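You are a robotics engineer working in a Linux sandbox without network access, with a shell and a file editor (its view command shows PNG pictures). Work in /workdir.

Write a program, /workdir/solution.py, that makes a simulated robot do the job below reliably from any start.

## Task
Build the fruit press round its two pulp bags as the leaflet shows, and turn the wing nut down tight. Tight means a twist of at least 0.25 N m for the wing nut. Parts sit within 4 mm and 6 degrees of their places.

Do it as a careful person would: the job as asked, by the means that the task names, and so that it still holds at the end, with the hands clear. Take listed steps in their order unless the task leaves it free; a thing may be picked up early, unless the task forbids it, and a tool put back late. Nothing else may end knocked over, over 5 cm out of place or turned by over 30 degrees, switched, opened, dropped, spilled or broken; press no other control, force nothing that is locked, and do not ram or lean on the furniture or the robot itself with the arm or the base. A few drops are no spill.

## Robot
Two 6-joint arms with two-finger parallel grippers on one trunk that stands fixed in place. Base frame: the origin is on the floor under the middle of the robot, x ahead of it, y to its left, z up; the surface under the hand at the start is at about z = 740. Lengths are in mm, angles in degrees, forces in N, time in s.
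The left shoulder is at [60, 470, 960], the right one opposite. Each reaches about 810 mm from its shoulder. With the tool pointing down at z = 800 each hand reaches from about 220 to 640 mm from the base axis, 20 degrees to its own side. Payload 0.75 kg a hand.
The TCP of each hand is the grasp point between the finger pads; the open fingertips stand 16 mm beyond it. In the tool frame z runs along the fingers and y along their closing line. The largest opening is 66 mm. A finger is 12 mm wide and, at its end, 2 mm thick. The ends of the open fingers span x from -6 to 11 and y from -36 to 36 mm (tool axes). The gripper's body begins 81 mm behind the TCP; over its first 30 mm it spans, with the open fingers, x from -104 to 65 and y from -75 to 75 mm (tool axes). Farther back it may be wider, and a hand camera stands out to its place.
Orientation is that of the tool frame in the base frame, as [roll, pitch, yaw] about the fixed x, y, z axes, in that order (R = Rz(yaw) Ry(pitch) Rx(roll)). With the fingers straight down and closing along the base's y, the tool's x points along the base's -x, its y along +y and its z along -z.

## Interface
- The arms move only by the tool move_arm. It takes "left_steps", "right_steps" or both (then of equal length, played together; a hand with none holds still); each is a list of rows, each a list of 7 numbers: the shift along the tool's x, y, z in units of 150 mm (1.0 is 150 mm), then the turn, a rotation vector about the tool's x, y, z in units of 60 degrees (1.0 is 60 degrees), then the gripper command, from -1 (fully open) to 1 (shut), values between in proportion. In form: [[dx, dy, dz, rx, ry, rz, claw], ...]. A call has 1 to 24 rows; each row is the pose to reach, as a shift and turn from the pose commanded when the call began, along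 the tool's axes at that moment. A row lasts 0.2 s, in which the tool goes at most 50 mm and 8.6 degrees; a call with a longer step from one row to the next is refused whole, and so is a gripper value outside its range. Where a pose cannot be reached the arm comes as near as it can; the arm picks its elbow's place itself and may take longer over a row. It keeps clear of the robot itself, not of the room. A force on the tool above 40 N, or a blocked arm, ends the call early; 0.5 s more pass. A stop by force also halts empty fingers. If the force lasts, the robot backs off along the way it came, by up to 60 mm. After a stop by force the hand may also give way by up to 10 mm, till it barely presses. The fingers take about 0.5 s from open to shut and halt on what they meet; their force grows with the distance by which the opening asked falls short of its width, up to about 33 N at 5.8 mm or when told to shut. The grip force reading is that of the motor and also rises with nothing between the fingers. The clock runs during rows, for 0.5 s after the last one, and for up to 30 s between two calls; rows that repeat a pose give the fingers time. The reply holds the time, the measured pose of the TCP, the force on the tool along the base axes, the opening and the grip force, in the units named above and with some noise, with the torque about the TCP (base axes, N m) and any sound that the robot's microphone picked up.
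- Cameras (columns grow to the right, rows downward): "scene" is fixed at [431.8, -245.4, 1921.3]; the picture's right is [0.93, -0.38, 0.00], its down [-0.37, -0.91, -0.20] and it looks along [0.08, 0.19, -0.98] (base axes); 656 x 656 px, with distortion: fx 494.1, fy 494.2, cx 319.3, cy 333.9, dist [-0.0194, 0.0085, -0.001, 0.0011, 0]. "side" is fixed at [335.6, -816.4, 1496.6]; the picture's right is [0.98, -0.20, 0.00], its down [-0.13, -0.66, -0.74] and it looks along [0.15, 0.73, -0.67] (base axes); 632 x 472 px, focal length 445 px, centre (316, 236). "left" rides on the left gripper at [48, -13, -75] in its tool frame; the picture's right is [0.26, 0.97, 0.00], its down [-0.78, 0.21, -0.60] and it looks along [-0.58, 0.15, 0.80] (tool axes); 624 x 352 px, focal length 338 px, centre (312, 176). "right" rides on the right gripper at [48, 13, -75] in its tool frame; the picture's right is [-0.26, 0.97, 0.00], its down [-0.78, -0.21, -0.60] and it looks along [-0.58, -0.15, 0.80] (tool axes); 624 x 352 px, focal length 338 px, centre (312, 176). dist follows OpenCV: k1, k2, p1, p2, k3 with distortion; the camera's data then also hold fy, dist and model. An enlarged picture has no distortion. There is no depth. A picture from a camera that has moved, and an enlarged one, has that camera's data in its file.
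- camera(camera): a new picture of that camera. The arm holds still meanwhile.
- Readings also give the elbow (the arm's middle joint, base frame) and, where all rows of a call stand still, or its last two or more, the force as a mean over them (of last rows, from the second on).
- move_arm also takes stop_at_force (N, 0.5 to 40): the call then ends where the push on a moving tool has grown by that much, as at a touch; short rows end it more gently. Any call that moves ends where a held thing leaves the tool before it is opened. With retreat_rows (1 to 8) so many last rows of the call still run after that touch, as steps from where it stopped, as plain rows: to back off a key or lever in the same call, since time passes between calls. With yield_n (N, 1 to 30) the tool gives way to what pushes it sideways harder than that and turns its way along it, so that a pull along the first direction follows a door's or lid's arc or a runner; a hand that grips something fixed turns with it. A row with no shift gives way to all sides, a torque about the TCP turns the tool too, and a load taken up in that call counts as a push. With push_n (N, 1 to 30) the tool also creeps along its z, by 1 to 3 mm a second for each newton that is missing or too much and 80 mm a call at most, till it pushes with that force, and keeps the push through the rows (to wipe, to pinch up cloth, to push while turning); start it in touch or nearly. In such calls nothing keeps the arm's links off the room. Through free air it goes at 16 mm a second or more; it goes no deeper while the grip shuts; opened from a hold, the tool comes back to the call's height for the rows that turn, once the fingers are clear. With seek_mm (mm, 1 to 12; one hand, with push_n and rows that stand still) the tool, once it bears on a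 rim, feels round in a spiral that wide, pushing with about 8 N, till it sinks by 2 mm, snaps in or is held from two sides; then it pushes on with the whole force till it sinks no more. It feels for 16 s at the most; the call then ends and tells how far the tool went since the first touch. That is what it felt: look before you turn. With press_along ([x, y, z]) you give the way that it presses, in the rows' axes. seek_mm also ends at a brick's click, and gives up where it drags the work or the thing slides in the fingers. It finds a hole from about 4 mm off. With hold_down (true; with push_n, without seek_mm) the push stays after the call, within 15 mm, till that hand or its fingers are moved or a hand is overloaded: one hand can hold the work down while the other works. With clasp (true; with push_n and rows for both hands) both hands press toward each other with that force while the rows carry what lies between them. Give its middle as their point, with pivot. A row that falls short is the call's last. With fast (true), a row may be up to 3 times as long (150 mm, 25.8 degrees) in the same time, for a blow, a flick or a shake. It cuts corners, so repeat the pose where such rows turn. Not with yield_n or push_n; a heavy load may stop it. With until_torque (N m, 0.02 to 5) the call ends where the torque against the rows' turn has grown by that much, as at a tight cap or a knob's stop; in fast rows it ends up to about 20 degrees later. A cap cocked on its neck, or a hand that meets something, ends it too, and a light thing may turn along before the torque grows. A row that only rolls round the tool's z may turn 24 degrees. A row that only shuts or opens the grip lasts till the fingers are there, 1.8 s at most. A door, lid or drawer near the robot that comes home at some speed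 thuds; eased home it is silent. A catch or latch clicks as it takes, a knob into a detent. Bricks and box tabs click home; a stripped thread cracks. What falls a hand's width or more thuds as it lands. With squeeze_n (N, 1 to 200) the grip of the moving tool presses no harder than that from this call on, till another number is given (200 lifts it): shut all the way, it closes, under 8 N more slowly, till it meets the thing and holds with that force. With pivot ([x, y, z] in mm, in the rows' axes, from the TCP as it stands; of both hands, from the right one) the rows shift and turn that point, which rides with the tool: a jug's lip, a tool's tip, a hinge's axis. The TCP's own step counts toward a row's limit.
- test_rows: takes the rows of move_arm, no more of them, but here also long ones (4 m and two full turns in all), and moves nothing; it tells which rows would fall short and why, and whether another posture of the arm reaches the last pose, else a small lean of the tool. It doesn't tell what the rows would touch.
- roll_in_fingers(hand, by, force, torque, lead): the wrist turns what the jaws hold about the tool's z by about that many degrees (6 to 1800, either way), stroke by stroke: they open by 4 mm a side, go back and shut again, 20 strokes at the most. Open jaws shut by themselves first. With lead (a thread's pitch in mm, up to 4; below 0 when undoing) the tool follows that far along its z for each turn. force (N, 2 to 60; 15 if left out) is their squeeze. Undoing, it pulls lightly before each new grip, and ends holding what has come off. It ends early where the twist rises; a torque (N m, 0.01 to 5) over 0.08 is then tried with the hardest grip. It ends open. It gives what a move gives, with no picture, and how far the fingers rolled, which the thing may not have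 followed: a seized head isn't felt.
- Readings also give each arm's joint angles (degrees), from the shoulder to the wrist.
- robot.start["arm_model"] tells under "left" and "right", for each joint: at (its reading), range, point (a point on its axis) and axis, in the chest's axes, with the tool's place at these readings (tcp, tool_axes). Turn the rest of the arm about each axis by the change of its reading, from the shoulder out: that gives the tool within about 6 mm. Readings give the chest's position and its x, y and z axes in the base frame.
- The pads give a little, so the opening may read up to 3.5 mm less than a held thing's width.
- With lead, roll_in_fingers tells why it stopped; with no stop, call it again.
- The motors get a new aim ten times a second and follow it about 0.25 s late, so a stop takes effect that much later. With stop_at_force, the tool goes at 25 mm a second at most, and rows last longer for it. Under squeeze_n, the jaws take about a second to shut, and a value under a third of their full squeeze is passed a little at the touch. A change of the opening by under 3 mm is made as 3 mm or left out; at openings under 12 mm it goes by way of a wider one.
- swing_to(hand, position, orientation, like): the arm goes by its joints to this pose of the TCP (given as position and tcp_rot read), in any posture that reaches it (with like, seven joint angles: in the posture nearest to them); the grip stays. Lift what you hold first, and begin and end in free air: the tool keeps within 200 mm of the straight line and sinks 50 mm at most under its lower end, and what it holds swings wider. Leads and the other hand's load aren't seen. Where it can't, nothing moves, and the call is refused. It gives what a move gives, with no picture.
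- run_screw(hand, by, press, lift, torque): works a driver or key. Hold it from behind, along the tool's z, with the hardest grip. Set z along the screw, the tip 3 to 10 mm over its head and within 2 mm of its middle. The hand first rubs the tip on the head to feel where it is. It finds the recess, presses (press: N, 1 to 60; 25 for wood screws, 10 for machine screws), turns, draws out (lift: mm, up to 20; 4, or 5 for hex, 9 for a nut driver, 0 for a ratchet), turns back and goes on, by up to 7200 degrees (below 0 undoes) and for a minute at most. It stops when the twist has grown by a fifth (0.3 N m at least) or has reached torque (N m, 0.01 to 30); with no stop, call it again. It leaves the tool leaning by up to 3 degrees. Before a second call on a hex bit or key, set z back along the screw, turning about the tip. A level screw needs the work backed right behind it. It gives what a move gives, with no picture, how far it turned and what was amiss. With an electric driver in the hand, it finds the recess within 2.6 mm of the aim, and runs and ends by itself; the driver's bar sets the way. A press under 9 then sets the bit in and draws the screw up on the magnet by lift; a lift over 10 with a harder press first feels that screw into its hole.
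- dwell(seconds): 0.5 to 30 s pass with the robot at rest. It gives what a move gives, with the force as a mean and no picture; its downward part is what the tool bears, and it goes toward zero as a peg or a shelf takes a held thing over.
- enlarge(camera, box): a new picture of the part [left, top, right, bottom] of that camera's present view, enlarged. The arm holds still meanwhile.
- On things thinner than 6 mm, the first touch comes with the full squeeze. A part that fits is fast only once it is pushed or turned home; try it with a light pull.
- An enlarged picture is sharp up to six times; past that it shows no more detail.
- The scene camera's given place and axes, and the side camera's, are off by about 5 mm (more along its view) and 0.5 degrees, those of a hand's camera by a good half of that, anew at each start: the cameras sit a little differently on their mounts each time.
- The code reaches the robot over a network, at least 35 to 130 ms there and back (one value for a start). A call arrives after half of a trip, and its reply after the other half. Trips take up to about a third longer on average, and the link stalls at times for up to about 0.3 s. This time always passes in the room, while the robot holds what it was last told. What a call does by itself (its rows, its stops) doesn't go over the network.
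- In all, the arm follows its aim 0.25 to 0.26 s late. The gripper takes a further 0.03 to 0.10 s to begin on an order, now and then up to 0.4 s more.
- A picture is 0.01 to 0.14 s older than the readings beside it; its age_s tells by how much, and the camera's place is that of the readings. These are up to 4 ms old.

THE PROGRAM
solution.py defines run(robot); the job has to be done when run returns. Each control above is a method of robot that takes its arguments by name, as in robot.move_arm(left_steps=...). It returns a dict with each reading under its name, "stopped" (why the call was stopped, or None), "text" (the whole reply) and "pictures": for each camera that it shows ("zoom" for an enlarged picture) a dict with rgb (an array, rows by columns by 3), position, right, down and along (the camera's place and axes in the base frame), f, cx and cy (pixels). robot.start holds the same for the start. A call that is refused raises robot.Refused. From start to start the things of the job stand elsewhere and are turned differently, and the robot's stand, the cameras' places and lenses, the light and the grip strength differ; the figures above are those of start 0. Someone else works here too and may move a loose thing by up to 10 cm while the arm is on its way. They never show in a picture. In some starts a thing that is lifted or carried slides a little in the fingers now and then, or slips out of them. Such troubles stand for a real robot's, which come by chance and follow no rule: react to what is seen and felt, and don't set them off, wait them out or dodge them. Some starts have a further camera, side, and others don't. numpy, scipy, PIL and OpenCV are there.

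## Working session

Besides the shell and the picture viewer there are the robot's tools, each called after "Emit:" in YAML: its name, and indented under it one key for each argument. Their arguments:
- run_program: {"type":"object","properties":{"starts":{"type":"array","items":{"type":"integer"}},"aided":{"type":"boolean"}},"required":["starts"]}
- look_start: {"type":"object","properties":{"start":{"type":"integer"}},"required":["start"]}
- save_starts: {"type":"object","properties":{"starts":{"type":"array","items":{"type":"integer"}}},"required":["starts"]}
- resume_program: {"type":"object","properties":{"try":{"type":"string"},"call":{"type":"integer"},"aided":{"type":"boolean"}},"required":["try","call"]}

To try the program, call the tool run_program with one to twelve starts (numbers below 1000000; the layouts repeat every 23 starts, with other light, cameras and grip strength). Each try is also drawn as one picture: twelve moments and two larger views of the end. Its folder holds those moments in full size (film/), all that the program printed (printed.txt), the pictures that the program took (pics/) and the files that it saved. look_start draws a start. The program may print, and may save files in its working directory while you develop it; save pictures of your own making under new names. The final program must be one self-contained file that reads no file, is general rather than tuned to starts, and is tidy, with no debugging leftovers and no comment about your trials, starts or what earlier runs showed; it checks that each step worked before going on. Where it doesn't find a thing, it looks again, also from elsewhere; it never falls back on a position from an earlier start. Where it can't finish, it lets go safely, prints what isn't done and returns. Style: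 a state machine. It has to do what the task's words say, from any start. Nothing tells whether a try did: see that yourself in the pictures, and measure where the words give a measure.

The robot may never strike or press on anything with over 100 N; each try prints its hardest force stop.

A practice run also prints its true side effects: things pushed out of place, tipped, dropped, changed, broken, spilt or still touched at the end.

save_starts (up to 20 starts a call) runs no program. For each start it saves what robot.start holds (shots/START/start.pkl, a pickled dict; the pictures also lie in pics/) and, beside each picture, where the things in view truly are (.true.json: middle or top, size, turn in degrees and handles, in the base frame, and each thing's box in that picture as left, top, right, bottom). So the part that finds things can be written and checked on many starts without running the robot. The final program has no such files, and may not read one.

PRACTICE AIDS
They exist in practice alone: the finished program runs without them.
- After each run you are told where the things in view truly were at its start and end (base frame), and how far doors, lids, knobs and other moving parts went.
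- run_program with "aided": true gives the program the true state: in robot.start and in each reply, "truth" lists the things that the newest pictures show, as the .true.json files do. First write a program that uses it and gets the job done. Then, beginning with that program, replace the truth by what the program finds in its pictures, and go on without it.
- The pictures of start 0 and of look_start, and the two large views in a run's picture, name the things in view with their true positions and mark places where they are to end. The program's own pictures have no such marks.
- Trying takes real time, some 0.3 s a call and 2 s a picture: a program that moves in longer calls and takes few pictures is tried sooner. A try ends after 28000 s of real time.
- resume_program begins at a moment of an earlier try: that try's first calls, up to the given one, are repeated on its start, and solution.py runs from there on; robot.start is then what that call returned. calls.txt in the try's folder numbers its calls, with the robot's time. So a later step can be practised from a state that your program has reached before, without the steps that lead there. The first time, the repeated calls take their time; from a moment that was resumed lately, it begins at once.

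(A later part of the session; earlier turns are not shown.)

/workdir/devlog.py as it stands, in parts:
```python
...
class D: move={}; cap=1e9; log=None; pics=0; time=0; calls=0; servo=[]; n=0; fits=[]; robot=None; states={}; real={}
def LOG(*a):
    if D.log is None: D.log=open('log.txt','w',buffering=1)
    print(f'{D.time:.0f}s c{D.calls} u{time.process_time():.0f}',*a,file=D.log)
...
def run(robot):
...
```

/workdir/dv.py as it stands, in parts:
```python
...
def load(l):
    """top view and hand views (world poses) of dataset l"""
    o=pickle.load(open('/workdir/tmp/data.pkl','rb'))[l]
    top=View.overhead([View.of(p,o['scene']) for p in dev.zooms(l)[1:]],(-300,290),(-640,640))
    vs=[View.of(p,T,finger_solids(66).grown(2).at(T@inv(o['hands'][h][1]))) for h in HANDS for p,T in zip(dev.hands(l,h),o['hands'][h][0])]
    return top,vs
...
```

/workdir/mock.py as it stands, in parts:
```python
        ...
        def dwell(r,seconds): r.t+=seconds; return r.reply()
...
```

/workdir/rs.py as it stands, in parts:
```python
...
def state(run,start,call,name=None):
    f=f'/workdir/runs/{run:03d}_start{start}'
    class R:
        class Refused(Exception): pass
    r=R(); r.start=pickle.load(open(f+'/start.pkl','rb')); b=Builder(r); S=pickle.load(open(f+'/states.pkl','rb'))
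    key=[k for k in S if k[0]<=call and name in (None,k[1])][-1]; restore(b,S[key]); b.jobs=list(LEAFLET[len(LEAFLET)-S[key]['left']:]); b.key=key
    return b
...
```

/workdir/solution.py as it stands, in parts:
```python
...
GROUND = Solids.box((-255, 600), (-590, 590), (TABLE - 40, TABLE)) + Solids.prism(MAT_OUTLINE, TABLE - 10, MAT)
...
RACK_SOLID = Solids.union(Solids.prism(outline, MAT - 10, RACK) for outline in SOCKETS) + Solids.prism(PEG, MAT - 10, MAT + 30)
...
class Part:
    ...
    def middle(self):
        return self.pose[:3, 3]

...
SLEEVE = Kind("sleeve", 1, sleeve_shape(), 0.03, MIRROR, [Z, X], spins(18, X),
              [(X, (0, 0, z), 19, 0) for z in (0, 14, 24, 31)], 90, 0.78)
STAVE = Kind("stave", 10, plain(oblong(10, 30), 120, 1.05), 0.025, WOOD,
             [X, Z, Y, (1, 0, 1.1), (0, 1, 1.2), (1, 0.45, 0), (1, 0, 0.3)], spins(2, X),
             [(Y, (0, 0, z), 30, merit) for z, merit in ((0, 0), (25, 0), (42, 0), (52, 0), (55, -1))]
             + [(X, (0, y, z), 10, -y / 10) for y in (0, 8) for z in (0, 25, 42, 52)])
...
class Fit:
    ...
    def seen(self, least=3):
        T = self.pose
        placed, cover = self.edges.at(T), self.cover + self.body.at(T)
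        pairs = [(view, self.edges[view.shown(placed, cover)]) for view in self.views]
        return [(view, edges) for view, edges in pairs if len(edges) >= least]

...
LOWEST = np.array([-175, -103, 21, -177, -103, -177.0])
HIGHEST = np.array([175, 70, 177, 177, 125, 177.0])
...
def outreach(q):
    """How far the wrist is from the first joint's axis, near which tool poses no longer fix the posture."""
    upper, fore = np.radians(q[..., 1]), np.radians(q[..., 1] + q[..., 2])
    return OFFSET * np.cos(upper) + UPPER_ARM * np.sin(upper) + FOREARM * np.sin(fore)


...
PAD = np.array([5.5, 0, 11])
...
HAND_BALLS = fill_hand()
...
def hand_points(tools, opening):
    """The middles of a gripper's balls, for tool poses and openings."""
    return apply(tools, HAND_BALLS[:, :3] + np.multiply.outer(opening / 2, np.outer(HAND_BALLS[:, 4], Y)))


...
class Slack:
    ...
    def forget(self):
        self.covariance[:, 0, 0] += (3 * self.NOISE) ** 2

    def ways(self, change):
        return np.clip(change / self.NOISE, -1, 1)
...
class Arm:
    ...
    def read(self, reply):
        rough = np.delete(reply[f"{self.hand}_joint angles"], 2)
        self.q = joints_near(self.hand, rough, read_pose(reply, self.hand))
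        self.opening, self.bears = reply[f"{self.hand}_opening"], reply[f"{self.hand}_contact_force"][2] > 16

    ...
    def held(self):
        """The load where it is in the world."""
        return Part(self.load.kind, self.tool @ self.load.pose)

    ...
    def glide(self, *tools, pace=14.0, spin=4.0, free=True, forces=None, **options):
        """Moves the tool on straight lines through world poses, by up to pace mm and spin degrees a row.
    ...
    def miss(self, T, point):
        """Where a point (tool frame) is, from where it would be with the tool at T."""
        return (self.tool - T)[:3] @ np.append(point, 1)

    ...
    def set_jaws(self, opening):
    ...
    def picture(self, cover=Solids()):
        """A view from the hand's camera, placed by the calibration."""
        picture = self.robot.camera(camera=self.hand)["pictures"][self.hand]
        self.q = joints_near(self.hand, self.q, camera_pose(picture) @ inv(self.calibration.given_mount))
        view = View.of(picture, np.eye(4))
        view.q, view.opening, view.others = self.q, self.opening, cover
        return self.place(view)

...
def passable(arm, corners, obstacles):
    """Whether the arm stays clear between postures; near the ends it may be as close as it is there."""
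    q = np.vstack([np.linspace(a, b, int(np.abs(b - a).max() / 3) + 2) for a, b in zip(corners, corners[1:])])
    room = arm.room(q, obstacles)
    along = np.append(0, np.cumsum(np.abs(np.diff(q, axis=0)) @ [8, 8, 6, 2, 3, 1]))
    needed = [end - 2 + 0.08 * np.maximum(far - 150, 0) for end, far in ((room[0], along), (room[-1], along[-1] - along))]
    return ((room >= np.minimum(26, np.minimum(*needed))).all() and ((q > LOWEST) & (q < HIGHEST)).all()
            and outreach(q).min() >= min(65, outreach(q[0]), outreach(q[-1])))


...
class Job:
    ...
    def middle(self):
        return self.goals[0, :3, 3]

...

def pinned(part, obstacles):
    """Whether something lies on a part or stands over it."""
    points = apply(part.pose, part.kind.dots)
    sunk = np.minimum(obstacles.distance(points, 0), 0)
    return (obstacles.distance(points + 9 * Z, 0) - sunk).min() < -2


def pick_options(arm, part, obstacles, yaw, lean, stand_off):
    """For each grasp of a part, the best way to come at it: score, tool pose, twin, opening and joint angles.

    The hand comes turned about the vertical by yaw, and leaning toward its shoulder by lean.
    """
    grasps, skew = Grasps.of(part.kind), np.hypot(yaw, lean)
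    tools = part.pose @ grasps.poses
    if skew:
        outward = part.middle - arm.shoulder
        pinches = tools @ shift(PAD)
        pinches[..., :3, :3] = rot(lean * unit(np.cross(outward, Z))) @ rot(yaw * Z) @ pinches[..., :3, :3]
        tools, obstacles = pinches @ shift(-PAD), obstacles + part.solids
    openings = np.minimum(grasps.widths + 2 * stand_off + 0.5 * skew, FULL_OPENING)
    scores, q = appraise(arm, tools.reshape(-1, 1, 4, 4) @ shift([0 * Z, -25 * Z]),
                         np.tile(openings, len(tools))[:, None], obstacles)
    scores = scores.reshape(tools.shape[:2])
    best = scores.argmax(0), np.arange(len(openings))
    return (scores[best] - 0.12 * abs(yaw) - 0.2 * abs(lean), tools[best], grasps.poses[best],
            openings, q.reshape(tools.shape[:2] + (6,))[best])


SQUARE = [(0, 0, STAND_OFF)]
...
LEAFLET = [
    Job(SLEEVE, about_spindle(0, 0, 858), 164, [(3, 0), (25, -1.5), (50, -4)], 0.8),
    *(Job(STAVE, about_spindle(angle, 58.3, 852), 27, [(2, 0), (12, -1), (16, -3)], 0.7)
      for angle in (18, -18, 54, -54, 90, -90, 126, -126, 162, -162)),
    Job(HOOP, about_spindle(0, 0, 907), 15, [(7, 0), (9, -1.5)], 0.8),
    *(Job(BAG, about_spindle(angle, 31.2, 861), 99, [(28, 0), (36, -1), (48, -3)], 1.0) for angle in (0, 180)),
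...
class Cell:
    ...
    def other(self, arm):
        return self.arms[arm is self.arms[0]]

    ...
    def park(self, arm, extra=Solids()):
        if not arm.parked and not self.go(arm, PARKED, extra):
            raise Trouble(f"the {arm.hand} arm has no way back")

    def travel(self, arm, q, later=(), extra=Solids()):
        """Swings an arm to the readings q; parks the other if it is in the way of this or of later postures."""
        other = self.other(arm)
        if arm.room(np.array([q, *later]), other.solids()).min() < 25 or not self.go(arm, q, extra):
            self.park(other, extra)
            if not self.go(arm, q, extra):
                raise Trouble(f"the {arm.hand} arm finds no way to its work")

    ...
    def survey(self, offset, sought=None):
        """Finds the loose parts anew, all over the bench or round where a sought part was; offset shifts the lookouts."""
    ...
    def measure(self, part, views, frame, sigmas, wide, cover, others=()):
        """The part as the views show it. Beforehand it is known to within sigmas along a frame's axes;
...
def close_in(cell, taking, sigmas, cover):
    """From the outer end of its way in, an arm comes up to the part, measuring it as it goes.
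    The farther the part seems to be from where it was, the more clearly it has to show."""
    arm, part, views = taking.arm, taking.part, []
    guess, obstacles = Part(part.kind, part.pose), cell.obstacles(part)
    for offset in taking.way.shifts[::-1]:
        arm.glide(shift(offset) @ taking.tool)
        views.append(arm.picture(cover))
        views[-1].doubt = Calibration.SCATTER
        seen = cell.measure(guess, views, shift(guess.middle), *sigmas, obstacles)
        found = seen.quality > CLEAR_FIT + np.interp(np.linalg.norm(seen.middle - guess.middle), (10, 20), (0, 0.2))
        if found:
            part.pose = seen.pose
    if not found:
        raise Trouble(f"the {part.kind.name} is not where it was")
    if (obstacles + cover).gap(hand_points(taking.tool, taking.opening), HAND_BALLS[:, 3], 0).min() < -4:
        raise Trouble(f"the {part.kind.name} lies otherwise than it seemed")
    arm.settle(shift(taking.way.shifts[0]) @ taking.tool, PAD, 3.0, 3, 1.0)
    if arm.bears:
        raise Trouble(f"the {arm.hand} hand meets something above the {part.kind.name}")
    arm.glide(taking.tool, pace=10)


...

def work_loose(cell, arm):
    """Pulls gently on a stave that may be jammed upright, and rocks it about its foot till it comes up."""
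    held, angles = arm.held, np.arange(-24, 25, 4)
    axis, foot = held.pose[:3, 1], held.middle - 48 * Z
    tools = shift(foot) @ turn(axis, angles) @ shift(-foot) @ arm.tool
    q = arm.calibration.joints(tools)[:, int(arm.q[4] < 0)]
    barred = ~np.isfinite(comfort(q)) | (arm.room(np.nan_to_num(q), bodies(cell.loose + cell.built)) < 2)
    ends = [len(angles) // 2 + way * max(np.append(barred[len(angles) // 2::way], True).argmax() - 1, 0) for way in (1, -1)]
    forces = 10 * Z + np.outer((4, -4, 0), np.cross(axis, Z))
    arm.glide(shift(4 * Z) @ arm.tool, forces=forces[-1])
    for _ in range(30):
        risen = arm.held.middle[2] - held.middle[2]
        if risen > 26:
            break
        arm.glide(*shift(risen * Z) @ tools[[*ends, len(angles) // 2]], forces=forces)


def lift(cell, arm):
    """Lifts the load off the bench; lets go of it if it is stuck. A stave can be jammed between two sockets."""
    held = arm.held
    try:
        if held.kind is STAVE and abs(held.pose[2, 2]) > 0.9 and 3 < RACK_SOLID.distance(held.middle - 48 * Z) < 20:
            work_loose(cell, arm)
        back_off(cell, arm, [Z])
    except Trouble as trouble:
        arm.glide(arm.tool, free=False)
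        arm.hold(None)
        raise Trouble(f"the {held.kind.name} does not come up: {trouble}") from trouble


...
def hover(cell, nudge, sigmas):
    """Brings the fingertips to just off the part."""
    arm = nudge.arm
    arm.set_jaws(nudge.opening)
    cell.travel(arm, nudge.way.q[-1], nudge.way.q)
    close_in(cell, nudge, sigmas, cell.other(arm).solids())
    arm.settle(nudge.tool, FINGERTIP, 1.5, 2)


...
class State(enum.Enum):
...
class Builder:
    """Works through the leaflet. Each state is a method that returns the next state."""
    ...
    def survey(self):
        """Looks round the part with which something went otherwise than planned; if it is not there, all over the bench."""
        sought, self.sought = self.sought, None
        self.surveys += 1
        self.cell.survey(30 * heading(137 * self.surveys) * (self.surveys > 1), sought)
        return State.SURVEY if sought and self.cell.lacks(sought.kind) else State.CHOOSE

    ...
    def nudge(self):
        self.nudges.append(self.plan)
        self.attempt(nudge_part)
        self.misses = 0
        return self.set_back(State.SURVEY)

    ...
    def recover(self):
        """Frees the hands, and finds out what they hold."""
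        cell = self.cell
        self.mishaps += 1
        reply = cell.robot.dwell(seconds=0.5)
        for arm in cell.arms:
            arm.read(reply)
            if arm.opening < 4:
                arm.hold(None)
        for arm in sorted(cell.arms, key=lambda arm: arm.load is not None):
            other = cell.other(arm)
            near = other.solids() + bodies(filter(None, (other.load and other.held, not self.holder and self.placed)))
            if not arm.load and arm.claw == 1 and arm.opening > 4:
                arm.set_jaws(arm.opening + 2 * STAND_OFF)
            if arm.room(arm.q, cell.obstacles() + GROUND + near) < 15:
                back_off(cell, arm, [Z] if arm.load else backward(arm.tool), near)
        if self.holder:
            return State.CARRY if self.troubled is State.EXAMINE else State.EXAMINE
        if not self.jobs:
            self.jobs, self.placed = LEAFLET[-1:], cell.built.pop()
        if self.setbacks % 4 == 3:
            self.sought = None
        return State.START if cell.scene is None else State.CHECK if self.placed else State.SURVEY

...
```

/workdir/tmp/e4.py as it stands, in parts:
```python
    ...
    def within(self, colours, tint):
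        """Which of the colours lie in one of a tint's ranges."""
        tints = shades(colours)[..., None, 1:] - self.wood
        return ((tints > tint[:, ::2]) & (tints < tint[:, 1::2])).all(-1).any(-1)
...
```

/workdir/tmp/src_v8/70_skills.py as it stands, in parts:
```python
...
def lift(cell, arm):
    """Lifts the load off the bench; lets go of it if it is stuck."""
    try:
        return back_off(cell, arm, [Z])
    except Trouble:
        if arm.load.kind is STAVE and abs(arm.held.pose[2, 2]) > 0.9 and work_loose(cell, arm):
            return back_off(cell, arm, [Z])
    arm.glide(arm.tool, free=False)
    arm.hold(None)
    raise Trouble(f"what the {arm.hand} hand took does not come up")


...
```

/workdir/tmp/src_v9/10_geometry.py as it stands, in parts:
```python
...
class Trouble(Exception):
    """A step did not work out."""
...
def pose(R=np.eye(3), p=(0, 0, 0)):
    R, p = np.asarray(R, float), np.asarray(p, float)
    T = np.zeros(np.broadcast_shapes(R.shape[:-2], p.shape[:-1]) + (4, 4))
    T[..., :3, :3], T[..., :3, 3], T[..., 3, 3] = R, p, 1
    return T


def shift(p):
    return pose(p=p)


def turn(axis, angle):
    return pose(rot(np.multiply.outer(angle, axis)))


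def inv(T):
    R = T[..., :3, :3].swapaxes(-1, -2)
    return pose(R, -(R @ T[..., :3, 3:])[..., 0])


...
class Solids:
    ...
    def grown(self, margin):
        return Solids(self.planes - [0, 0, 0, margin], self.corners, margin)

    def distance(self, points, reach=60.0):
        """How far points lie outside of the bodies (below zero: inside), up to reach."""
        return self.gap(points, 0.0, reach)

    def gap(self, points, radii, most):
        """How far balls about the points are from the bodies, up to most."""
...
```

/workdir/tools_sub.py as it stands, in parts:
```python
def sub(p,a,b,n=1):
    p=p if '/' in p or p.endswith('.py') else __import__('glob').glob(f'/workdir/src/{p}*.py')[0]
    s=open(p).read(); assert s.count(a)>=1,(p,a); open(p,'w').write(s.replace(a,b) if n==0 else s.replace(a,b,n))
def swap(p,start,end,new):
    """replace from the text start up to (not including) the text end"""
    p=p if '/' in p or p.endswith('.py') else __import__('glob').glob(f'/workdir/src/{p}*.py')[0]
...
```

```bash
cd /workdir; cat > tmp/ed.py <<'E'
from tools_sub import *
# joint limits relaxed to the start posture
sub('50','''    return ((room >= np.minimum(26, np.minimum(*needed))).all() and ((q > LOWEST) & (q < HIGHEST)).all()
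            and outreach(q).min() >= min(65, outreach(q[0]), outreach(q[-1])))
''','''    within = (q > np.minimum(LOWEST, q[0] - 1)) & (q < np.maximum(HIGHEST, q[0] + 1))
    return ((room >= np.minimum(26, np.minimum(*needed))).all() and within.all()
            and outreach(q).min() >= min(65, outreach(q[0]), outreach(q[-1])))
''')
# sleeve from above, jammed staves low
sub('50','''def pinned(part, obstacles):''','''def jammed(part):
    """Whether a part is a stave that stands so close to the sockets that it may be stuck between two."""
    return part.kind is STAVE and abs(part.pose[2, 2]) > 0.9 and 3 < RACK_SOLID.distance(part.middle - 48 * Z) < 20


def pinned(part, obstacles):''')
sub('50','''    scores = scores.reshape(tools.shape[:2])
    best = scores.argmax(0), np.arange(len(openings))
''','''    scores = scores.reshape(tools.shape[:2])
    # The sleeve is best seen from above, and the fingers creep up a jammed stave as they pull.
    scores -= 8 * (part.kind is SLEEVE) * (1 + tools[..., 2, 2])
    scores -= jammed(part) * (tools[..., 2, :] @ [*PAD, 1] - part.middle[2] - 10).clip(0) / 5
    best = scores.argmax(0), np.arange(len(openings))
''')
sub('70','''    if (obstacles + cover).gap(hand_points(taking.tool, taking.opening), HAND_BALLS[:, 3], 0).min() < -4:
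''','''    if (obstacles + cover + GROUND.grown(-4)).gap(hand_points(taking.tool, taking.opening), HAND_BALLS[:, 3], 0).min() < -4:
''')
swap('70','def work_loose(cell, arm):','def lift(cell, arm):','''def work_loose(arm):
    """Pulls gently on a stave that may be jammed upright, and wiggles it, till it comes free."""
    start, forces = arm.tool, 10 * Z + np.outer((4, -4, 0), np.cross(arm.held.pose[:3, 1], Z))
    for _ in range(100):
        risen = arm.miss(start, PAD)[2]
        arm.glide(*[shift((risen + 1) * Z) @ start] * 3, forces=forces)
        if arm.miss(start, PAD)[2] > risen + 10:
            arm.load.pose = inv(arm.tool) @ shift(-0.4 * risen * Z) @ arm.held.pose
            return
    raise Trouble("it is jammed")


''')
sub('70','''    """Lifts the load off the bench; lets go of it if it is stuck. A stave can be jammed between two sockets."""''','''    """Lifts the load off the bench; lets go of it if it is stuck."""''')
sub('70','''        if held.kind is STAVE and abs(held.pose[2, 2]) > 0.9 and 3 < RACK_SOLID.distance(held.middle - 48 * Z) < 20:
            work_loose(cell, arm)
''','''        if jammed(held):
            work_loose(arm)
''')
sub('70','''    arm = nudge.arm
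    arm.set_jaws(nudge.opening)
    cell.travel(arm, nudge.way.q[-1], nudge.way.q)
''','''    arm = nudge.arm
    cell.park(cell.other(arm))
    arm.set_jaws(nudge.opening)
    cell.travel(arm, nudge.way.q[-1])
''')
sub('45','''        self.covariance[:, 0, 0] += (3 * self.NOISE) ** 2
''','''        self.covariance[:, 0, 0] += (3 * self.NOISE) ** 2
        self.state[:, 0] = self.state[:, 0].clip(-2 * self.NOISE, 2 * self.NOISE)
''')
sub('80','''            arm.read(reply)
            if arm.opening < 4:''','''            arm.read(reply)
            arm.slack.forget()
            if arm.opening < 4:''')
E
PYTHONPATH=. python tmp/ed.py; grep -n "def grown" -A8 src/10_geometry.py
cat > tmp/m_19.py <<'E'
def main(b):
    D.cap=620
    b.start(); b.survey(); c=b.cell
    D.variant=int(abs(c.robot.start['pictures']['scene']['rgb'].astype(int).sum()))%3
    LOG('VARIANT',D.variant)
    b.jobs=LEAFLET[1:2]
    plan_for=b.plan_for
    b.plan_for=lambda parts: plan_for([min(parts,key=lambda p:np.linalg.norm(p.middle[:2]-[0,189]))])
    b.crank=b.finish
    Builder.PATIENCE=5
    b.run(State.CHOOSE)
def work_loose(arm):
    start, forces = arm.tool, 10 * Z + np.outer((4, -4, 0), np.cross(arm.held.pose[:3, 1], Z))
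    foot=arm.held.middle-48*Z; held=arm.held
    rock=shift(foot)@turn(held.pose[:3,1],np.array([4,-4,0])*(D.variant==1))@shift(-foot)
    if D.variant==2: forces=forces*[0,0,1]
    for i in range(100):
        risen = arm.miss(start, PAD)[2]
        arm.glide(*shift((risen + 1) * Z) @ rock@start, forces=forces)
        if D.variant==2: arm.read(arm.robot.dwell(seconds=1.5))
        if i%8==7:
            v=arm.picture(); seen=D.cell.measure(Part(STAVE,shift(.6*risen*Z)@held.pose),[v],shift(held.middle),(1,1,5,1,1,1),(2,2,12,2,2,2),RACK_SOLID)
            LOG('RISEN',i,round(risen,1),'stave',(seen.middle-held.middle)[2].round(1),round(seen.quality,2))
        if arm.miss(start, PAD)[2] > risen + 10:
            LOG('FREE',i,risen)
            arm.load.pose = inv(arm.tool) @ shift(-0.4 * risen * Z) @ arm.held.pose
            return
    raise Trouble("it is jammed")
E
./build.sh devlog.py tmp/m_19.py; python -c "import ast;ast.parse(open('solution.py').read())"
```

```text
160:    def grown(self, margin):
161-        return Solids(self.planes - [0, 0, 0, margin], self.corners, margin)
162-
163-    def distance(self, points, reach=60.0):
164-        """How far points lie outside of the bodies (below zero: inside), up to reach."""
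165-        return self.gap(points, 0.0, reach)
166-
167-    def gap(self, points, radii, most):
168-        """How far balls about the points are from the bodies, up to most."""
```

```bash
cd /workdir; sed -n 112,200p src/10_geometry.py
```

```text
    return np.diag(np.square(np.asarray(sigmas, float)))


def carried(covariance, T):
    """The covariance of a small motion of the frame T, told in the frame in which T is given."""
    A = np.kron(np.eye(2), T[:3, :3])
    A[:3, 3:] = np.radians(np.cross(T[:3, 3], T[:3, :3].T).T)
    return A @ covariance @ A.T


# ---------------------------------------------------------------- shapes

class Solids:
    """Convex bodies, each given by its planes and its corners, with a ball that holds it."""
    PLANES, CORNERS = 16, 28

    def __init__(self, planes=np.zeros((0, PLANES, 4)), corners=np.zeros((0, CORNERS, 3)), margin=0.0):
        self.planes, self.corners = planes, corners
        middle = (corners.min(1) + corners.max(1)) / 2
        radius = np.linalg.norm(corners - middle[:, None], axis=2).max(1, initial=0)
        self.balls = np.c_[middle, radius + 2 * max(margin, 3)]
        self.sides = 1 + np.c_[(planes[:, 1:] == planes[:, :1]).all(2), np.ones(len(planes), bool)].argmax(1)

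    @classmethod
    def hull(cls, points):
        planes = np.unique(ConvexHull(points).equations.round(4), axis=0)
        assert len(planes) <= cls.PLANES and len(points) <= cls.CORNERS
        return cls(np.resize(planes, (1, cls.PLANES, 4)), np.resize(points, (1, cls.CORNERS, 3)).astype(float))

    @classmethod
    def prism(cls, outline, low, high):
        return cls.hull(prism(outline, low, high))

    @classmethod
    def box(cls, xs, ys, zs):
        return cls.hull(list(itertools.product(xs, ys, zs)))

    @classmethod
    def union(cls, many):
        many = [cls(), *many]
        return cls(np.concatenate([s.planes for s in many]), np.concatenate([s.corners for s in many]))

    def __add__(self, other):
        return Solids.union([self, other])

    def at(self, T):
        return Solids(self.planes @ inv(T), apply(T, self.corners))

    def grown(self, margin):
        return Solids(self.planes - [0, 0, 0, margin], self.corners, margin)

    def distance(self, points, reach=60.0):
        """How far points lie outside of the bodies (below zero: inside), up to reach."""
        return self.gap(points, 0.0, reach)

    def gap(self, points, radii, most):
        """How far balls about the points are from the bodies, up to most."""
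        result = np.broadcast_to(radii + most, points.shape[:-1]).astype(np.float32).ravel()
        columns = np.ones((4, len(result)), np.float32)
        columns[:3] = points.reshape(-1, 3).T
        apart = np.maximum(columns[:3].min(1, initial=1e6) - self.balls[:, :3],
                           self.balls[:, :3] - columns[:3].max(1, initial=-1e6))
        near = np.linalg.norm(np.maximum(apart, 0), axis=1) < self.balls[:, 3] + np.max(radii) + most
        for planes, sides in zip(self.planes[near].astype(np.float32), self.sides[near]):
            np.minimum(result, (planes[:sides] @ columns).max(0), out=result)
        return result.reshape(points.shape[:-1]) - radii

    def hide(self, points, eye):
        """Which of the points cannot be seen from the eye."""
        rays = points - eye
        length = np.linalg.norm(rays, axis=1, keepdims=True)
        towards = self.balls[:, :3] - eye
        along = rays / length @ towards.T
        radius = self.balls[:, 3]
        ray, body = np.nonzero(((towards ** 2).sum(1) - along ** 2 < radius ** 2)
                               & (along > -radius) & (along < length + radius))
        planes = self.planes[body]
        start = planes[..., :3] @ eye + planes[..., 3]
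        rate = (planes[..., :3] @ rays[ray][..., None])[..., 0] + 1e-9
        crossing = -start / rate
        enter = np.where(rate < 0, crossing, 0).max(1, initial=0)
        leave = np.where(rate > 0, crossing, 1).min(1, initial=1)
        hidden = np.zeros(len(points), bool)
        hidden[ray[enter < leave]] = True
        return hidden


class Edges:
    """Short stretches of edge: middle, half the stretch, and the normals of the faces that meet there."""
```

Emit:
run_program:
  starts: [157,180,203,226,249,272]

```text
start 157: the program ran to its end; ended at 368 s after 238 calls; force stops 0; side effects: none; picture: runs/028_start157/film.png
truly, at the start (base frame, mm): spindle sleeve middle [355.0, -175.0, 792.0], turned -90.0 degrees; stave middle [521.0, 419.0, 800.0], turned 95.0 degrees; stave middle [494.0, 390.0, 757.0], turned -115.0 degrees; stave middle [456.0, 113.0, 757.0], turned 170.0 degrees; stave middle [575.0, 258.0, 812.0], turned -64.0 degrees; stave middle [377.0, 349.0, 757.0], turned 170.0 degrees; stave middle [476.0, 344.0, 812.0], turned 154.0 degrees; stave middle [619.0, 385.0, 757.0], turned -171.0 degrees; stave middle [313.0, 112.0, 757.0], turned 6.0 degrees; stave middle [520.0, 169.0, 813.0], turned 0.0 degrees; stave middle [484.0, 192.0, 812.0], turned -71.0 degrees; top hoop middle [365.0, 234.0, 761.0], turned -104.0 degrees; pulp bag middle [624.0, -233.0, 795.0], turned -42.0 degrees; half-round board middle [495.0, -282.0, 763.0], turned 101.0 degrees; press block middle [315.0, 18.0, 764.0], turned 97.0 degrees; pulp bag middle [689.0, -359.0, 766.0], turned 125.0 degrees
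truly, at the end (base frame, mm): spindle sleeve middle [355.0, -175.0, 792.0], turned -90.0 degrees; stave middle [521.0, 419.0, 800.0], turned 95.0 degrees; stave middle [494.0, 390.0, 757.0], turned -115.0 degrees; stave middle [456.0, 113.0, 757.0], turned 170.0 degrees; stave middle [575.0, 258.0, 812.0], turned -64.0 degrees; stave middle [377.0, 349.0, 757.0], turned 170.0 degrees; stave middle [476.0, 344.0, 812.0], turned 154.0 degrees; stave middle [619.0, 385.0, 757.0], turned -171.0 degrees; stave middle [313.0, 112.0, 757.0], turned 6.0 degrees; stave middle [575.0, -2.0, 852.0], turned 18.0 degrees; stave middle [484.0, 192.0, 812.0], turned -71.0 degrees; top hoop middle [365.0, 234.0, 761.0], turned -104.0 degrees; pulp bag middle [624.0, -233.0, 795.0], turned -42.0 degrees; half-round board middle [495.0, -282.0, 763.0], turned 101.0 degrees; press block middle [315.0, 18.0, 764.0], turned 97.0 degrees; pulp bag middle [689.0, -359.0, 766.0], turned 125.0 degrees
Not done: tighten the wing nut
time 368 calls 237 pics 56 cpu 44

start 180: the program ran to its end; ended at 324 s after 229 calls; force stops 1, the hardest at 40 N; side effects: none; picture: runs/028_start180/film.png
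truly, at the start (base frame, mm): spindle sleeve middle [355.0, -175.0, 792.0], turned -90.0 degrees; stave middle [521.0, 419.0, 800.0], turned 95.0 degrees; stave middle [494.0, 390.0, 757.0], turned -115.0 degrees; stave middle [456.0, 113.0, 757.0], turned 170.0 degrees; stave middle [575.0, 258.0, 812.0], turned -64.0 degrees; stave middle [377.0, 349.0, 757.0], turned 170.0 degrees; stave middle [476.0, 344.0, 812.0], turned 154.0 degrees; stave middle [619.0, 385.0, 757.0], turned -171.0 degrees; stave middle [313.0, 112.0, 757.0], turned 6.0 degrees; stave middle [520.0, 169.0, 813.0], turned 0.0 degrees; stave middle [484.0, 192.0, 812.0], turned -71.0 degrees; top hoop middle [365.0, 234.0, 761.0], turned -104.0 degrees; pulp bag middle [624.0, -233.0, 795.0], turned -42.0 degrees; half-round board middle [495.0, -282.0, 763.0], turned 101.0 degrees; press block middle [315.0, 18.0, 764.0], turned 97.0 degrees; pulp bag middle [689.0, -359.0, 766.0], turned 125.0 degrees
truly, at the end (base frame, mm): spindle sleeve middle [355.0, -175.0, 792.0], turned -90.0 degrees; stave middle [521.0, 419.0, 800.0], turned 95.0 degrees; stave middle [494.0, 390.0, 757.0], turned -115.0 degrees; stave middle [456.0, 113.0, 757.0], turned 170.0 degrees; stave middle [575.0, 258.0, 812.0], turned -64.0 degrees; stave middle [377.0, 349.0, 757.0], turned 170.0 degrees; stave middle [476.0, 344.0, 812.0], turned 154.0 degrees; stave middle [619.0, 385.0, 757.0], turned -171.0 degrees; stave middle [313.0, 112.0, 757.0], turned 6.0 degrees; stave middle [515.0, 169.0, 814.0], turned 0.0 degrees; stave middle [484.0, 192.0, 812.0], turned -71.0 degrees; top hoop middle [365.0, 234.0, 761.0], turned -104.0 degrees; pulp bag middle [624.0, -233.0, 795.0], turned -42.0 degrees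; half-round board middle [495.0, -282.0, 763.0], turned 101.0 degrees; press block middle [315.0, 18.0, 764.0], turned 97.0 degrees; pulp bag middle [689.0, -359.0, 766.0], turned 125.0 degrees
PICK: the stave does not come up: the left arm has run into something
PICK: the stave does not come up: the left arm has run into something
PICK: the stave does not come up: the left arm stopped: stopped in row 5 (left hand): the held thing left the tool; the commanded pose is now the measured one
PICK: the stave does not come up: the left arm stopped: stopped in row 7 (left hand): the force on the tool passed its limit at 40 N (the readings are from after the stop); the commanded pose is now the measured one
FINISH: the left arm stopped: stopped in row 3 (left hand): the held thing left the tool; the commanded pose is now the measured one
Not done: fit the stave, tighten the wing nut
time 324 calls 229 pics 86 cpu 65

start 203: the program ran to its end; ended at 341 s after 208 calls; force stops 0; side effects: none; picture: runs/028_start203/film.png
truly, at the start (base frame, mm): spindle sleeve middle [355.0, -175.0, 792.0], turned -90.0 degrees; stave middle [521.0, 419.0, 800.0], turned 95.0 degrees; stave middle [494.0, 390.0, 757.0], turned -115.0 degrees; stave middle [456.0, 113.0, 757.0], turned 170.0 degrees; stave middle [575.0, 258.0, 812.0], turned -64.0 degrees; stave middle [377.0, 349.0, 757.0], turned 170.0 degrees; stave middle [476.0, 344.0, 812.0], turned 154.0 degrees; stave middle [619.0, 385.0, 757.0], turned -171.0 degrees; stave middle [313.0, 112.0, 757.0], turned 6.0 degrees; stave middle [520.0, 169.0, 813.0], turned 0.0 degrees; stave middle [484.0, 192.0, 812.0], turned -71.0 degrees; top hoop middle [365.0, 234.0, 761.0], turned -104.0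 degrees; pulp bag middle [624.0, -233.0, 795.0], turned -42.0 degrees; half-round board middle [495.0, -282.0, 763.0], turned 101.0 degrees; press block middle [315.0, 18.0, 764.0], turned 97.0 degrees; pulp bag middle [689.0, -359.0, 766.0], turned 125.0 degrees
truly, at the end (base frame, mm): spindle sleeve middle [355.0, -175.0, 792.0], turned -90.0 degrees; stave middle [521.0, 419.0, 800.0], turned 95.0 degrees; stave middle [494.0, 390.0, 757.0], turned -115.0 degrees; stave middle [456.0, 113.0, 757.0], turned 170.0 degrees; stave middle [575.0, 258.0, 812.0], turned -64.0 degrees; stave middle [377.0, 349.0, 757.0], turned 170.0 degrees; stave middle [476.0, 344.0, 812.0], turned 154.0 degrees; stave middle [619.0, 385.0, 757.0], turned -171.0 degrees; stave middle [313.0, 112.0, 757.0], turned 6.0 degrees; stave middle [575.0, -2.0, 852.0], turned 18.0 degrees; stave middle [484.0, 192.0, 812.0], turned -71.0 degrees; top hoop middle [365.0, 234.0, 761.0], turned -104.0 degrees; pulp bag middle [624.0, -233.0, 795.0], turned -42.0 degrees; half-round board middle [495.0, -282.0, 763.0], turned 101.0 degrees; press block middle [315.0, 18.0, 764.0], turned 97.0 degrees; pulp bag middle [689.0, -359.0, 766.0], turned 125.0 degrees
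Not done: tighten the wing nut
time 341 calls 208 pics 60 cpu 28

start 226: the program ran to its end; ended at 362 s after 254 calls; force stops 0; side effects: none; picture: runs/028_start226/film.png
truly, at the start (base frame, mm): spindle sleeve middle [355.0, -175.0, 792.0], turned -90.0 degrees; stave middle [521.0, 419.0, 800.0], turned 95.0 degrees; stave middle [494.0, 390.0, 757.0], turned -115.0 degrees; stave middle [456.0, 113.0, 757.0], turned 170.0 degrees; stave middle [575.0, 258.0, 812.0], turned -64.0 degrees; stave middle [377.0, 349.0, 757.0], turned 170.0 degrees; stave middle [476.0, 344.0, 812.0], turned 154.0 degrees; stave middle [619.0, 385.0, 757.0], turned -171.0 degrees; stave middle [313.0, 112.0, 757.0], turned 6.0 degrees; stave middle [520.0, 169.0, 813.0], turned 0.0 degrees; stave middle [484.0, 192.0, 812.0], turned -71.0 degrees; top hoop middle [365.0, 234.0, 761.0], turned -104.0 degrees; pulp bag middle [624.0, -233.0, 795.0], turned -42.0 degrees; half-round board middle [495.0, -282.0, 763.0], turned 101.0 degrees; press block middle [315.0, 18.0, 764.0], turned 97.0 degrees; pulp bag middle [689.0, -359.0, 766.0], turned 125.0 degrees
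truly, at the end (base frame, mm): spindle sleeve middle [355.0, -175.0, 792.0], turned -90.0 degrees; stave middle [521.0, 419.0, 800.0], turned 95.0 degrees; stave middle [493.0, 390.0, 757.0], turned -115.0 degrees; stave middle [456.0, 113.0, 757.0], turned 171.0 degrees; stave middle [574.0, 258.0, 812.0], turned -64.0 degrees; stave middle [376.0, 349.0, 757.0], turned 171.0 degrees; stave middle [475.0, 344.0, 812.0], turned 154.0 degrees; stave middle [618.0, 385.0, 757.0], turned -171.0 degrees; stave middle [313.0, 112.0, 757.0], turned 6.0 degrees; stave middle [519.0, 169.0, 816.0], turned 0.0 degrees; stave middle [483.0, 192.0, 812.0], turned -71.0 degrees; top hoop middle [364.0, 234.0, 761.0], turned -104.0 degrees; pulp bag middle [624.0, -233.0, 795.0], turned -42.0 degrees; half-round board middle [495.0, -282.0, 763.0], turned 101.0 degrees; press block middle [315.0, 18.0, 764.0], turned 97.0 degrees; pulp bag middle [689.0, -359.0, 766.0], turned 125.0 degrees
PICK: the stave does not come up: the left arm has run into something
PICK: the stave does not come up: the left arm has run into something
PICK: the stave does not come up: the left arm stopped: stopped in row 9 (left hand): the held thing left the tool; the commanded pose is now the measured one
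PICK: the stave does not come up: the left arm stopped: stopped in row 9 (left hand): the held thing left the tool; the commanded pose is now the measured one
PICK: the stave does not come up: the left arm stopped: stopped in row 9 (left hand): the held thing left the tool; the commanded pose is now the measured one
Not done: fit the stave, tighten the wing nut
time 362 calls 254 pics 96 cpu 69

start 249: the program ran to its end; ended at 379 s after 256 calls; force stops 0; side effects: none; picture: runs/028_start249/film.png
truly, at the start (base frame, mm): spindle sleeve middle [355.0, -175.0, 792.0], turned -90.0 degrees; stave middle [521.0, 419.0, 800.0], turned 95.0 degrees; stave middle [494.0, 390.0, 757.0], turned -115.0 degrees; stave middle [456.0, 113.0, 757.0], turned 170.0 degrees; stave middle [575.0, 258.0, 812.0], turned -64.0 degrees; stave middle [377.0, 349.0, 757.0], turned 170.0 degrees; stave middle [476.0, 344.0, 812.0], turned 154.0 degrees; stave middle [619.0, 385.0, 757.0], turned -171.0 degrees; stave middle [313.0, 112.0, 757.0], turned 6.0 degrees; stave middle [520.0, 169.0, 813.0], turned 0.0 degrees; stave middle [484.0, 192.0, 812.0], turned -71.0 degrees; top hoop middle [365.0, 234.0, 761.0], turned -104.0 degrees; pulp bag middle [624.0, -233.0, 795.0], turned -42.0 degrees; half-round board middle [495.0, -282.0, 763.0], turned 101.0 degrees; press block middle [315.0, 18.0, 764.0], turned 97.0 degrees; pulp bag middle [689.0, -359.0, 766.0], turned 125.0 degrees
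truly, at the end (base frame, mm): spindle sleeve middle [355.0, -175.0, 792.0], turned -90.0 degrees; stave middle [521.0, 419.0, 800.0], turned 95.0 degrees; stave middle [494.0, 390.0, 757.0], turned -115.0 degrees; stave middle [456.0, 113.0, 757.0], turned 170.0 degrees; stave middle [575.0, 258.0, 812.0], turned -64.0 degrees; stave middle [377.0, 349.0, 757.0], turned 170.0 degrees; stave middle [476.0, 344.0, 812.0], turned 154.0 degrees; stave middle [619.0, 385.0, 757.0], turned -171.0 degrees; stave middle [313.0, 112.0, 757.0], turned 6.0 degrees; stave middle [524.0, 169.0, 816.0], turned 0.0 degrees; stave middle [484.0, 192.0, 812.0], turned -71.0 degrees; top hoop middle [365.0, 234.0, 761.0], turned -104.0 degrees; pulp bag middle [624.0, -233.0, 795.0], turned -42.0 degrees; half-round board middle [495.0, -282.0, 763.0], turned 101.0 degrees; press block middle [315.0, 18.0, 764.0], turned 97.0 degrees; pulp bag middle [689.0, -359.0, 766.0], turned 125.0 degrees
PICK: the stave does not come up: the left arm stopped: stopped in row 8 (left hand): the held thing left the tool; the commanded pose is now the measured one
PICK: the stave does not come up: the left arm has run into something
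PICK: the stave does not come up: the left arm stopped: stopped in row 9 (left hand): the held thing left the tool; the commanded pose is now the measured one
PICK: the stave does not come up: the left arm stopped: stopped in row 9 (left hand): the held thing left the tool; the commanded pose is now the measured one
PICK: the stave does not come up: the left arm stopped: stopped in row 9 (left hand): the held thing left the tool; the commanded pose is now the measured one
Not done: fit the stave, tighten the wing nut
time 379 calls 256 pics 96 cpu 79

start 272: the program ran to its end; ended at 352 s after 199 calls; force stops 0; side effects: none; picture: runs/028_start272/film.png
truly, at the start (base frame, mm): spindle sleeve middle [355.0, -175.0, 792.0], turned -90.0 degrees; stave middle [521.0, 419.0, 800.0], turned 95.0 degrees; stave middle [494.0, 390.0, 757.0], turned -115.0 degrees; stave middle [456.0, 113.0, 757.0], turned 170.0 degrees; stave middle [575.0, 258.0, 812.0], turned -64.0 degrees; stave middle [377.0, 349.0, 757.0], turned 170.0 degrees; stave middle [476.0, 344.0, 812.0], turned 154.0 degrees; stave middle [619.0, 385.0, 757.0], turned -171.0 degrees; stave middle [313.0, 112.0, 757.0], turned 6.0 degrees; stave middle [520.0, 169.0, 813.0], turned 0.0 degrees; stave middle [484.0, 192.0, 812.0], turned -71.0 degrees; top hoop middle [365.0, 234.0, 761.0], turned -104.0 degrees; pulp bag middle [624.0, -233.0, 795.0], turned -42.0 degrees; half-round board middle [495.0, -282.0, 763.0], turned 101.0 degrees; press block middle [315.0, 18.0, 764.0], turned 97.0 degrees; pulp bag middle [689.0, -359.0, 766.0], turned 125.0 degrees
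truly, at the end (base frame, mm): spindle sleeve middle [355.0, -175.0, 792.0], turned -90.0 degrees; stave middle [521.0, 419.0, 800.0], turned 95.0 degrees; stave middle [494.0, 390.0, 757.0], turned -115.0 degrees; stave middle [456.0, 113.0, 757.0], turned 170.0 degrees; stave middle [575.0, 258.0, 812.0], turned -64.0 degrees; stave middle [377.0, 349.0, 757.0], turned 170.0 degrees; stave middle [476.0, 344.0, 812.0], turned 154.0 degrees; stave middle [619.0, 385.0, 757.0], turned -171.0 degrees; stave middle [313.0, 112.0, 757.0], turned 6.0 degrees; stave middle [575.0, -2.0, 852.0], turned -162.0 degrees; stave middle [484.0, 192.0, 812.0], turned -71.0 degrees; top hoop middle [365.0, 234.0, 761.0], turned -104.0 degrees; pulp bag middle [624.0, -233.0, 795.0], turned -42.0 degrees; half-round board middle [495.0, -282.0, 763.0], turned 101.0 degrees; press block middle [315.0, 18.0, 764.0], turned 97.0 degrees; pulp bag middle [689.0, -359.0, 766.0], turned 125.0 degrees
Not done: tighten the wing nut
time 352 calls 199 pics 57 cpu 38
```

```bash
cd /workdir; for s in 157 203 272 180 226 249; do echo "== $s"; grep "VARIANT\|RISEN\|FREE\| PICK stave\|EXAMINED\|PRINT" runs/028_start$s/log.txt | sed 's/ u[0-9]* / /; s/q\[[^]]*\]//; s/way\[[^]]*\]//' | tr -s ' ' | cut -c1-130; done
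```

```text
== 157
72s c58 VARIANT 2
72s c58 PICK stave take stave[ 0. 189. 812.] left w10 pad[0. 0. 0.] dir[0.0, 0.18, -0.98] then right score 18.0 skew 0
145s c85 RISEN 7 3.5 stave 5.8 0.59
173s c102 RISEN 15 9.0 stave 8.5 0.64
202s c119 RISEN 23 12.4 stave 12.7 0.64
230s c136 RISEN 31 17.4 stave 15.7 0.66
259s c153 RISEN 39 21.7 stave 19.2 0.66
274s c161 FREE 43 23.896365423316624
368s c237 PRINT Not done: tighten the wing nut
== 203
72s c58 VARIANT 0
72s c58 PICK stave take stave[ -0. 189. 812.] left w10 pad[0. 0. 0.] dir[0.0, 0.17, -0.98] then right score 18.0 skew 0
116s c75 RISEN 7 5.7 stave 6.3 0.6
136s c84 RISEN 15 8.9 stave 7.1 0.6
155s c93 RISEN 23 12.7 stave 11.5 0.6
175s c102 RISEN 31 17.0 stave 24.0 0.76
195s c111 RISEN 39 21.8 stave 15.8 0.6
214s c120 RISEN 47 25.9 stave 26.1 0.66
234s c129 RISEN 55 30.7 stave 18.9 0.58
254s c138 RISEN 63 35.6 stave 19.4 0.7
254s c138 FREE 63 35.64935207582444
264s c148 EXAMINED moved [-4.4 1.9 16.3 2.2 -0.1 1.7] pad [ 0.1 -3.6 14.5]
341s c208 PRINT Not done: tighten the wing nut
== 272
74s c58 VARIANT 0
74s c58 PICK stave take stave[ 0. 189. 812.] left w10 pad[0. 0. 0.] dir[-0.0, 0.18, -0.98] then right score 18.0 skew 0
128s c75 RISEN 7 4.9 stave 3.5 0.55
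148s c84 RISEN 15 8.4 stave 5.7 0.55
168s c93 RISEN 23 12.2 stave 8.6 0.62
189s c102 RISEN 31 16.0 stave 11.1 0.63
209s c111 RISEN 39 20.4 stave 13.6 0.62
229s c120 RISEN 47 24.5 stave 16.1 0.64
249s c129 RISEN 55 28.6 stave 18.6 0.62
269s c138 RISEN 63 33.2 stave 20.5 0.68
269s c138 FREE 63 33.19927172229117
279s c148 EXAMINED moved [ 0.7 0.1 10.9 0.7 -3.8 0.9] pad [-0.2 -3.3 10.4]
352s c199 PRINT Not done: tighten the wing nut
== 180
72s c58 VARIANT 1
72s c58 PICK stave take stave[ 0. 189. 812.] left w10 pad[0. 0. 0.] dir[0.0, 0.18, -0.98] then right score 18.0 skew 0
115s c70 FREE 0 0.0
120s c73 PRINT PICK: the stave does not come up: the left arm has run into something
148s c101 PICK stave take stave[ 3. 189. 812.] left w30 pad[0. 0. 0.] dir[-0.05, 0.0, -1.0] then right score 18.0 skew 0
170s c110 FREE 0 0.0
175s c113 PRINT PICK: the stave does not come up: the left arm has run into something
249s c181 PICK stave take stave[ -3. 205. 822.] left w10 pad[ 0. 0. 52.] dir[0.08, -0.51, -0.86] then None score 17.1 skew 0
270s c191 PRINT PICK: the stave does not come up: the left arm stopped: stopped in row 5 (left hand): the held thing left the tool
300s c217 PICK stave take stave[ -3. 196. 811.] left w10 pad[ 0. 0. 52.] dir[0.03, -0.46, -0.89] then None score 23.1 skew 0
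322s c228 PRINT PICK: the stave does not come up: the left arm stopped: stopped in row 7 (left hand): the force on the tool passed
324s c229 PRINT FINISH: the left arm stopped: stopped in row 3 (left hand): the held thing left the tool; the commanded pose is no
324s c229 PRINT Not done: fit the stave, tighten the wing nut
== 226
70s c58 VARIANT 1
70s c58 PICK stave take stave[ -0. 189. 812.] left w10 pad[0. 0. 0.] dir[-0.0, 0.18, -0.98] then right score 17.9 skew 0
111s c67 FREE 0 0.0
117s c70 PRINT PICK: the stave does not come up: the left arm has run into something
141s c97 PICK stave take stave[ 3. 189. 812.] left w30 pad[0. 0. 0.] dir[-0.05, 0.0, -1.0] then right score 17.9 skew 0
162s c106 FREE 0 0.0
168s c109 PRINT PICK: the stave does not come up: the left arm has run into something
194s c136 PICK stave take stave[ 6. 189. 812.] left w10 pad[ 0. 0. 42.] dir[-0.09, -0.64, -0.76] then None score 15.8 skew 0
210s c145 FREE 0 0.0
214s c147 PRINT PICK: the stave does not come up: the left arm stopped: stopped in row 9 (left hand): the held thing left the tool
280s c204 PICK stave take stave[ 3. 190. 811.] left w10 pad[ 0. 0. 25.] dir[-0.04, -0.0, -1.0] then right score 15.0 skew 0
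300s c214 FREE 0 0.0
304s c216 PRINT PICK: the stave does not come up: the left arm stopped: stopped in row 9 (left hand): the held thing left the tool
333s c242 PICK stave take stave[ 5. 195. 813.] left w30 pad[ 0. 0. 25.] dir[0.05, 0.08, -1.0] then right score 15.0 skew 0
355s c251 FREE 0 0.0
358s c253 PRINT PICK: the stave does not come up: the left arm stopped: stopped in row 9 (left hand): the held thing left the tool
362s c254 PRINT Not done: fit the stave, tighten the wing nut
== 249
69s c58 VARIANT 1
69s c58 PICK stave take stave[ 0. 189. 812.] left w10 pad[0. 0. 0.] dir[-0.0, 0.18, -0.98] then right score 18.0 skew 0
118s c71 FREE 3 29.653374343671697
121s c73 PRINT PICK: the stave does not come up: the left arm stopped: stopped in row 8 (left hand): the held thing left the tool;
145s c99 PICK stave take stave[ -1. 188. 812.] left w30 pad[0. 0. 0.] dir[-0.15, -0.02, -0.99] then right score 17.7 skew 0
169s c109 FREE 0 0.0
175s c112 PRINT PICK: the stave does not come up: the left arm has run into something
202s c139 PICK stave take stave[ 4. 189. 812.] left w30 pad[ 0. 0. 25.] dir[0.1, 0.0, -0.99] then right score 15.0 skew 0
220s c148 FREE 0 0.0
223s c150 PRINT PICK: the stave does not come up: the left arm stopped: stopped in row 9 (left hand): the held thing left the tool
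288s c207 PICK stave take stave[ 3. 190. 812.] left w10 pad[ 0. 0. 25.] dir[-0.04, 0.01, -1.0] then right score 15.0 skew 0
314s c216 FREE 0 0.0
318s c218 PRINT PICK: the stave does not come up: the left arm stopped: stopped in row 9 (left hand): the held thing left the tool
348s c244 PICK stave take stave[ 0. 188. 812.] left w10 pad[-0. -8. 52.] dir[0.01, -0.77, -0.63] then None score 12.2 skew 0
375s c255 PRINT PICK: the stave does not come up: the left arm stopped: stopped in row 9 (left hand): the held thing left the tool
379s c256 PRINT Not done: fit the stave, tighten the wing nut
```

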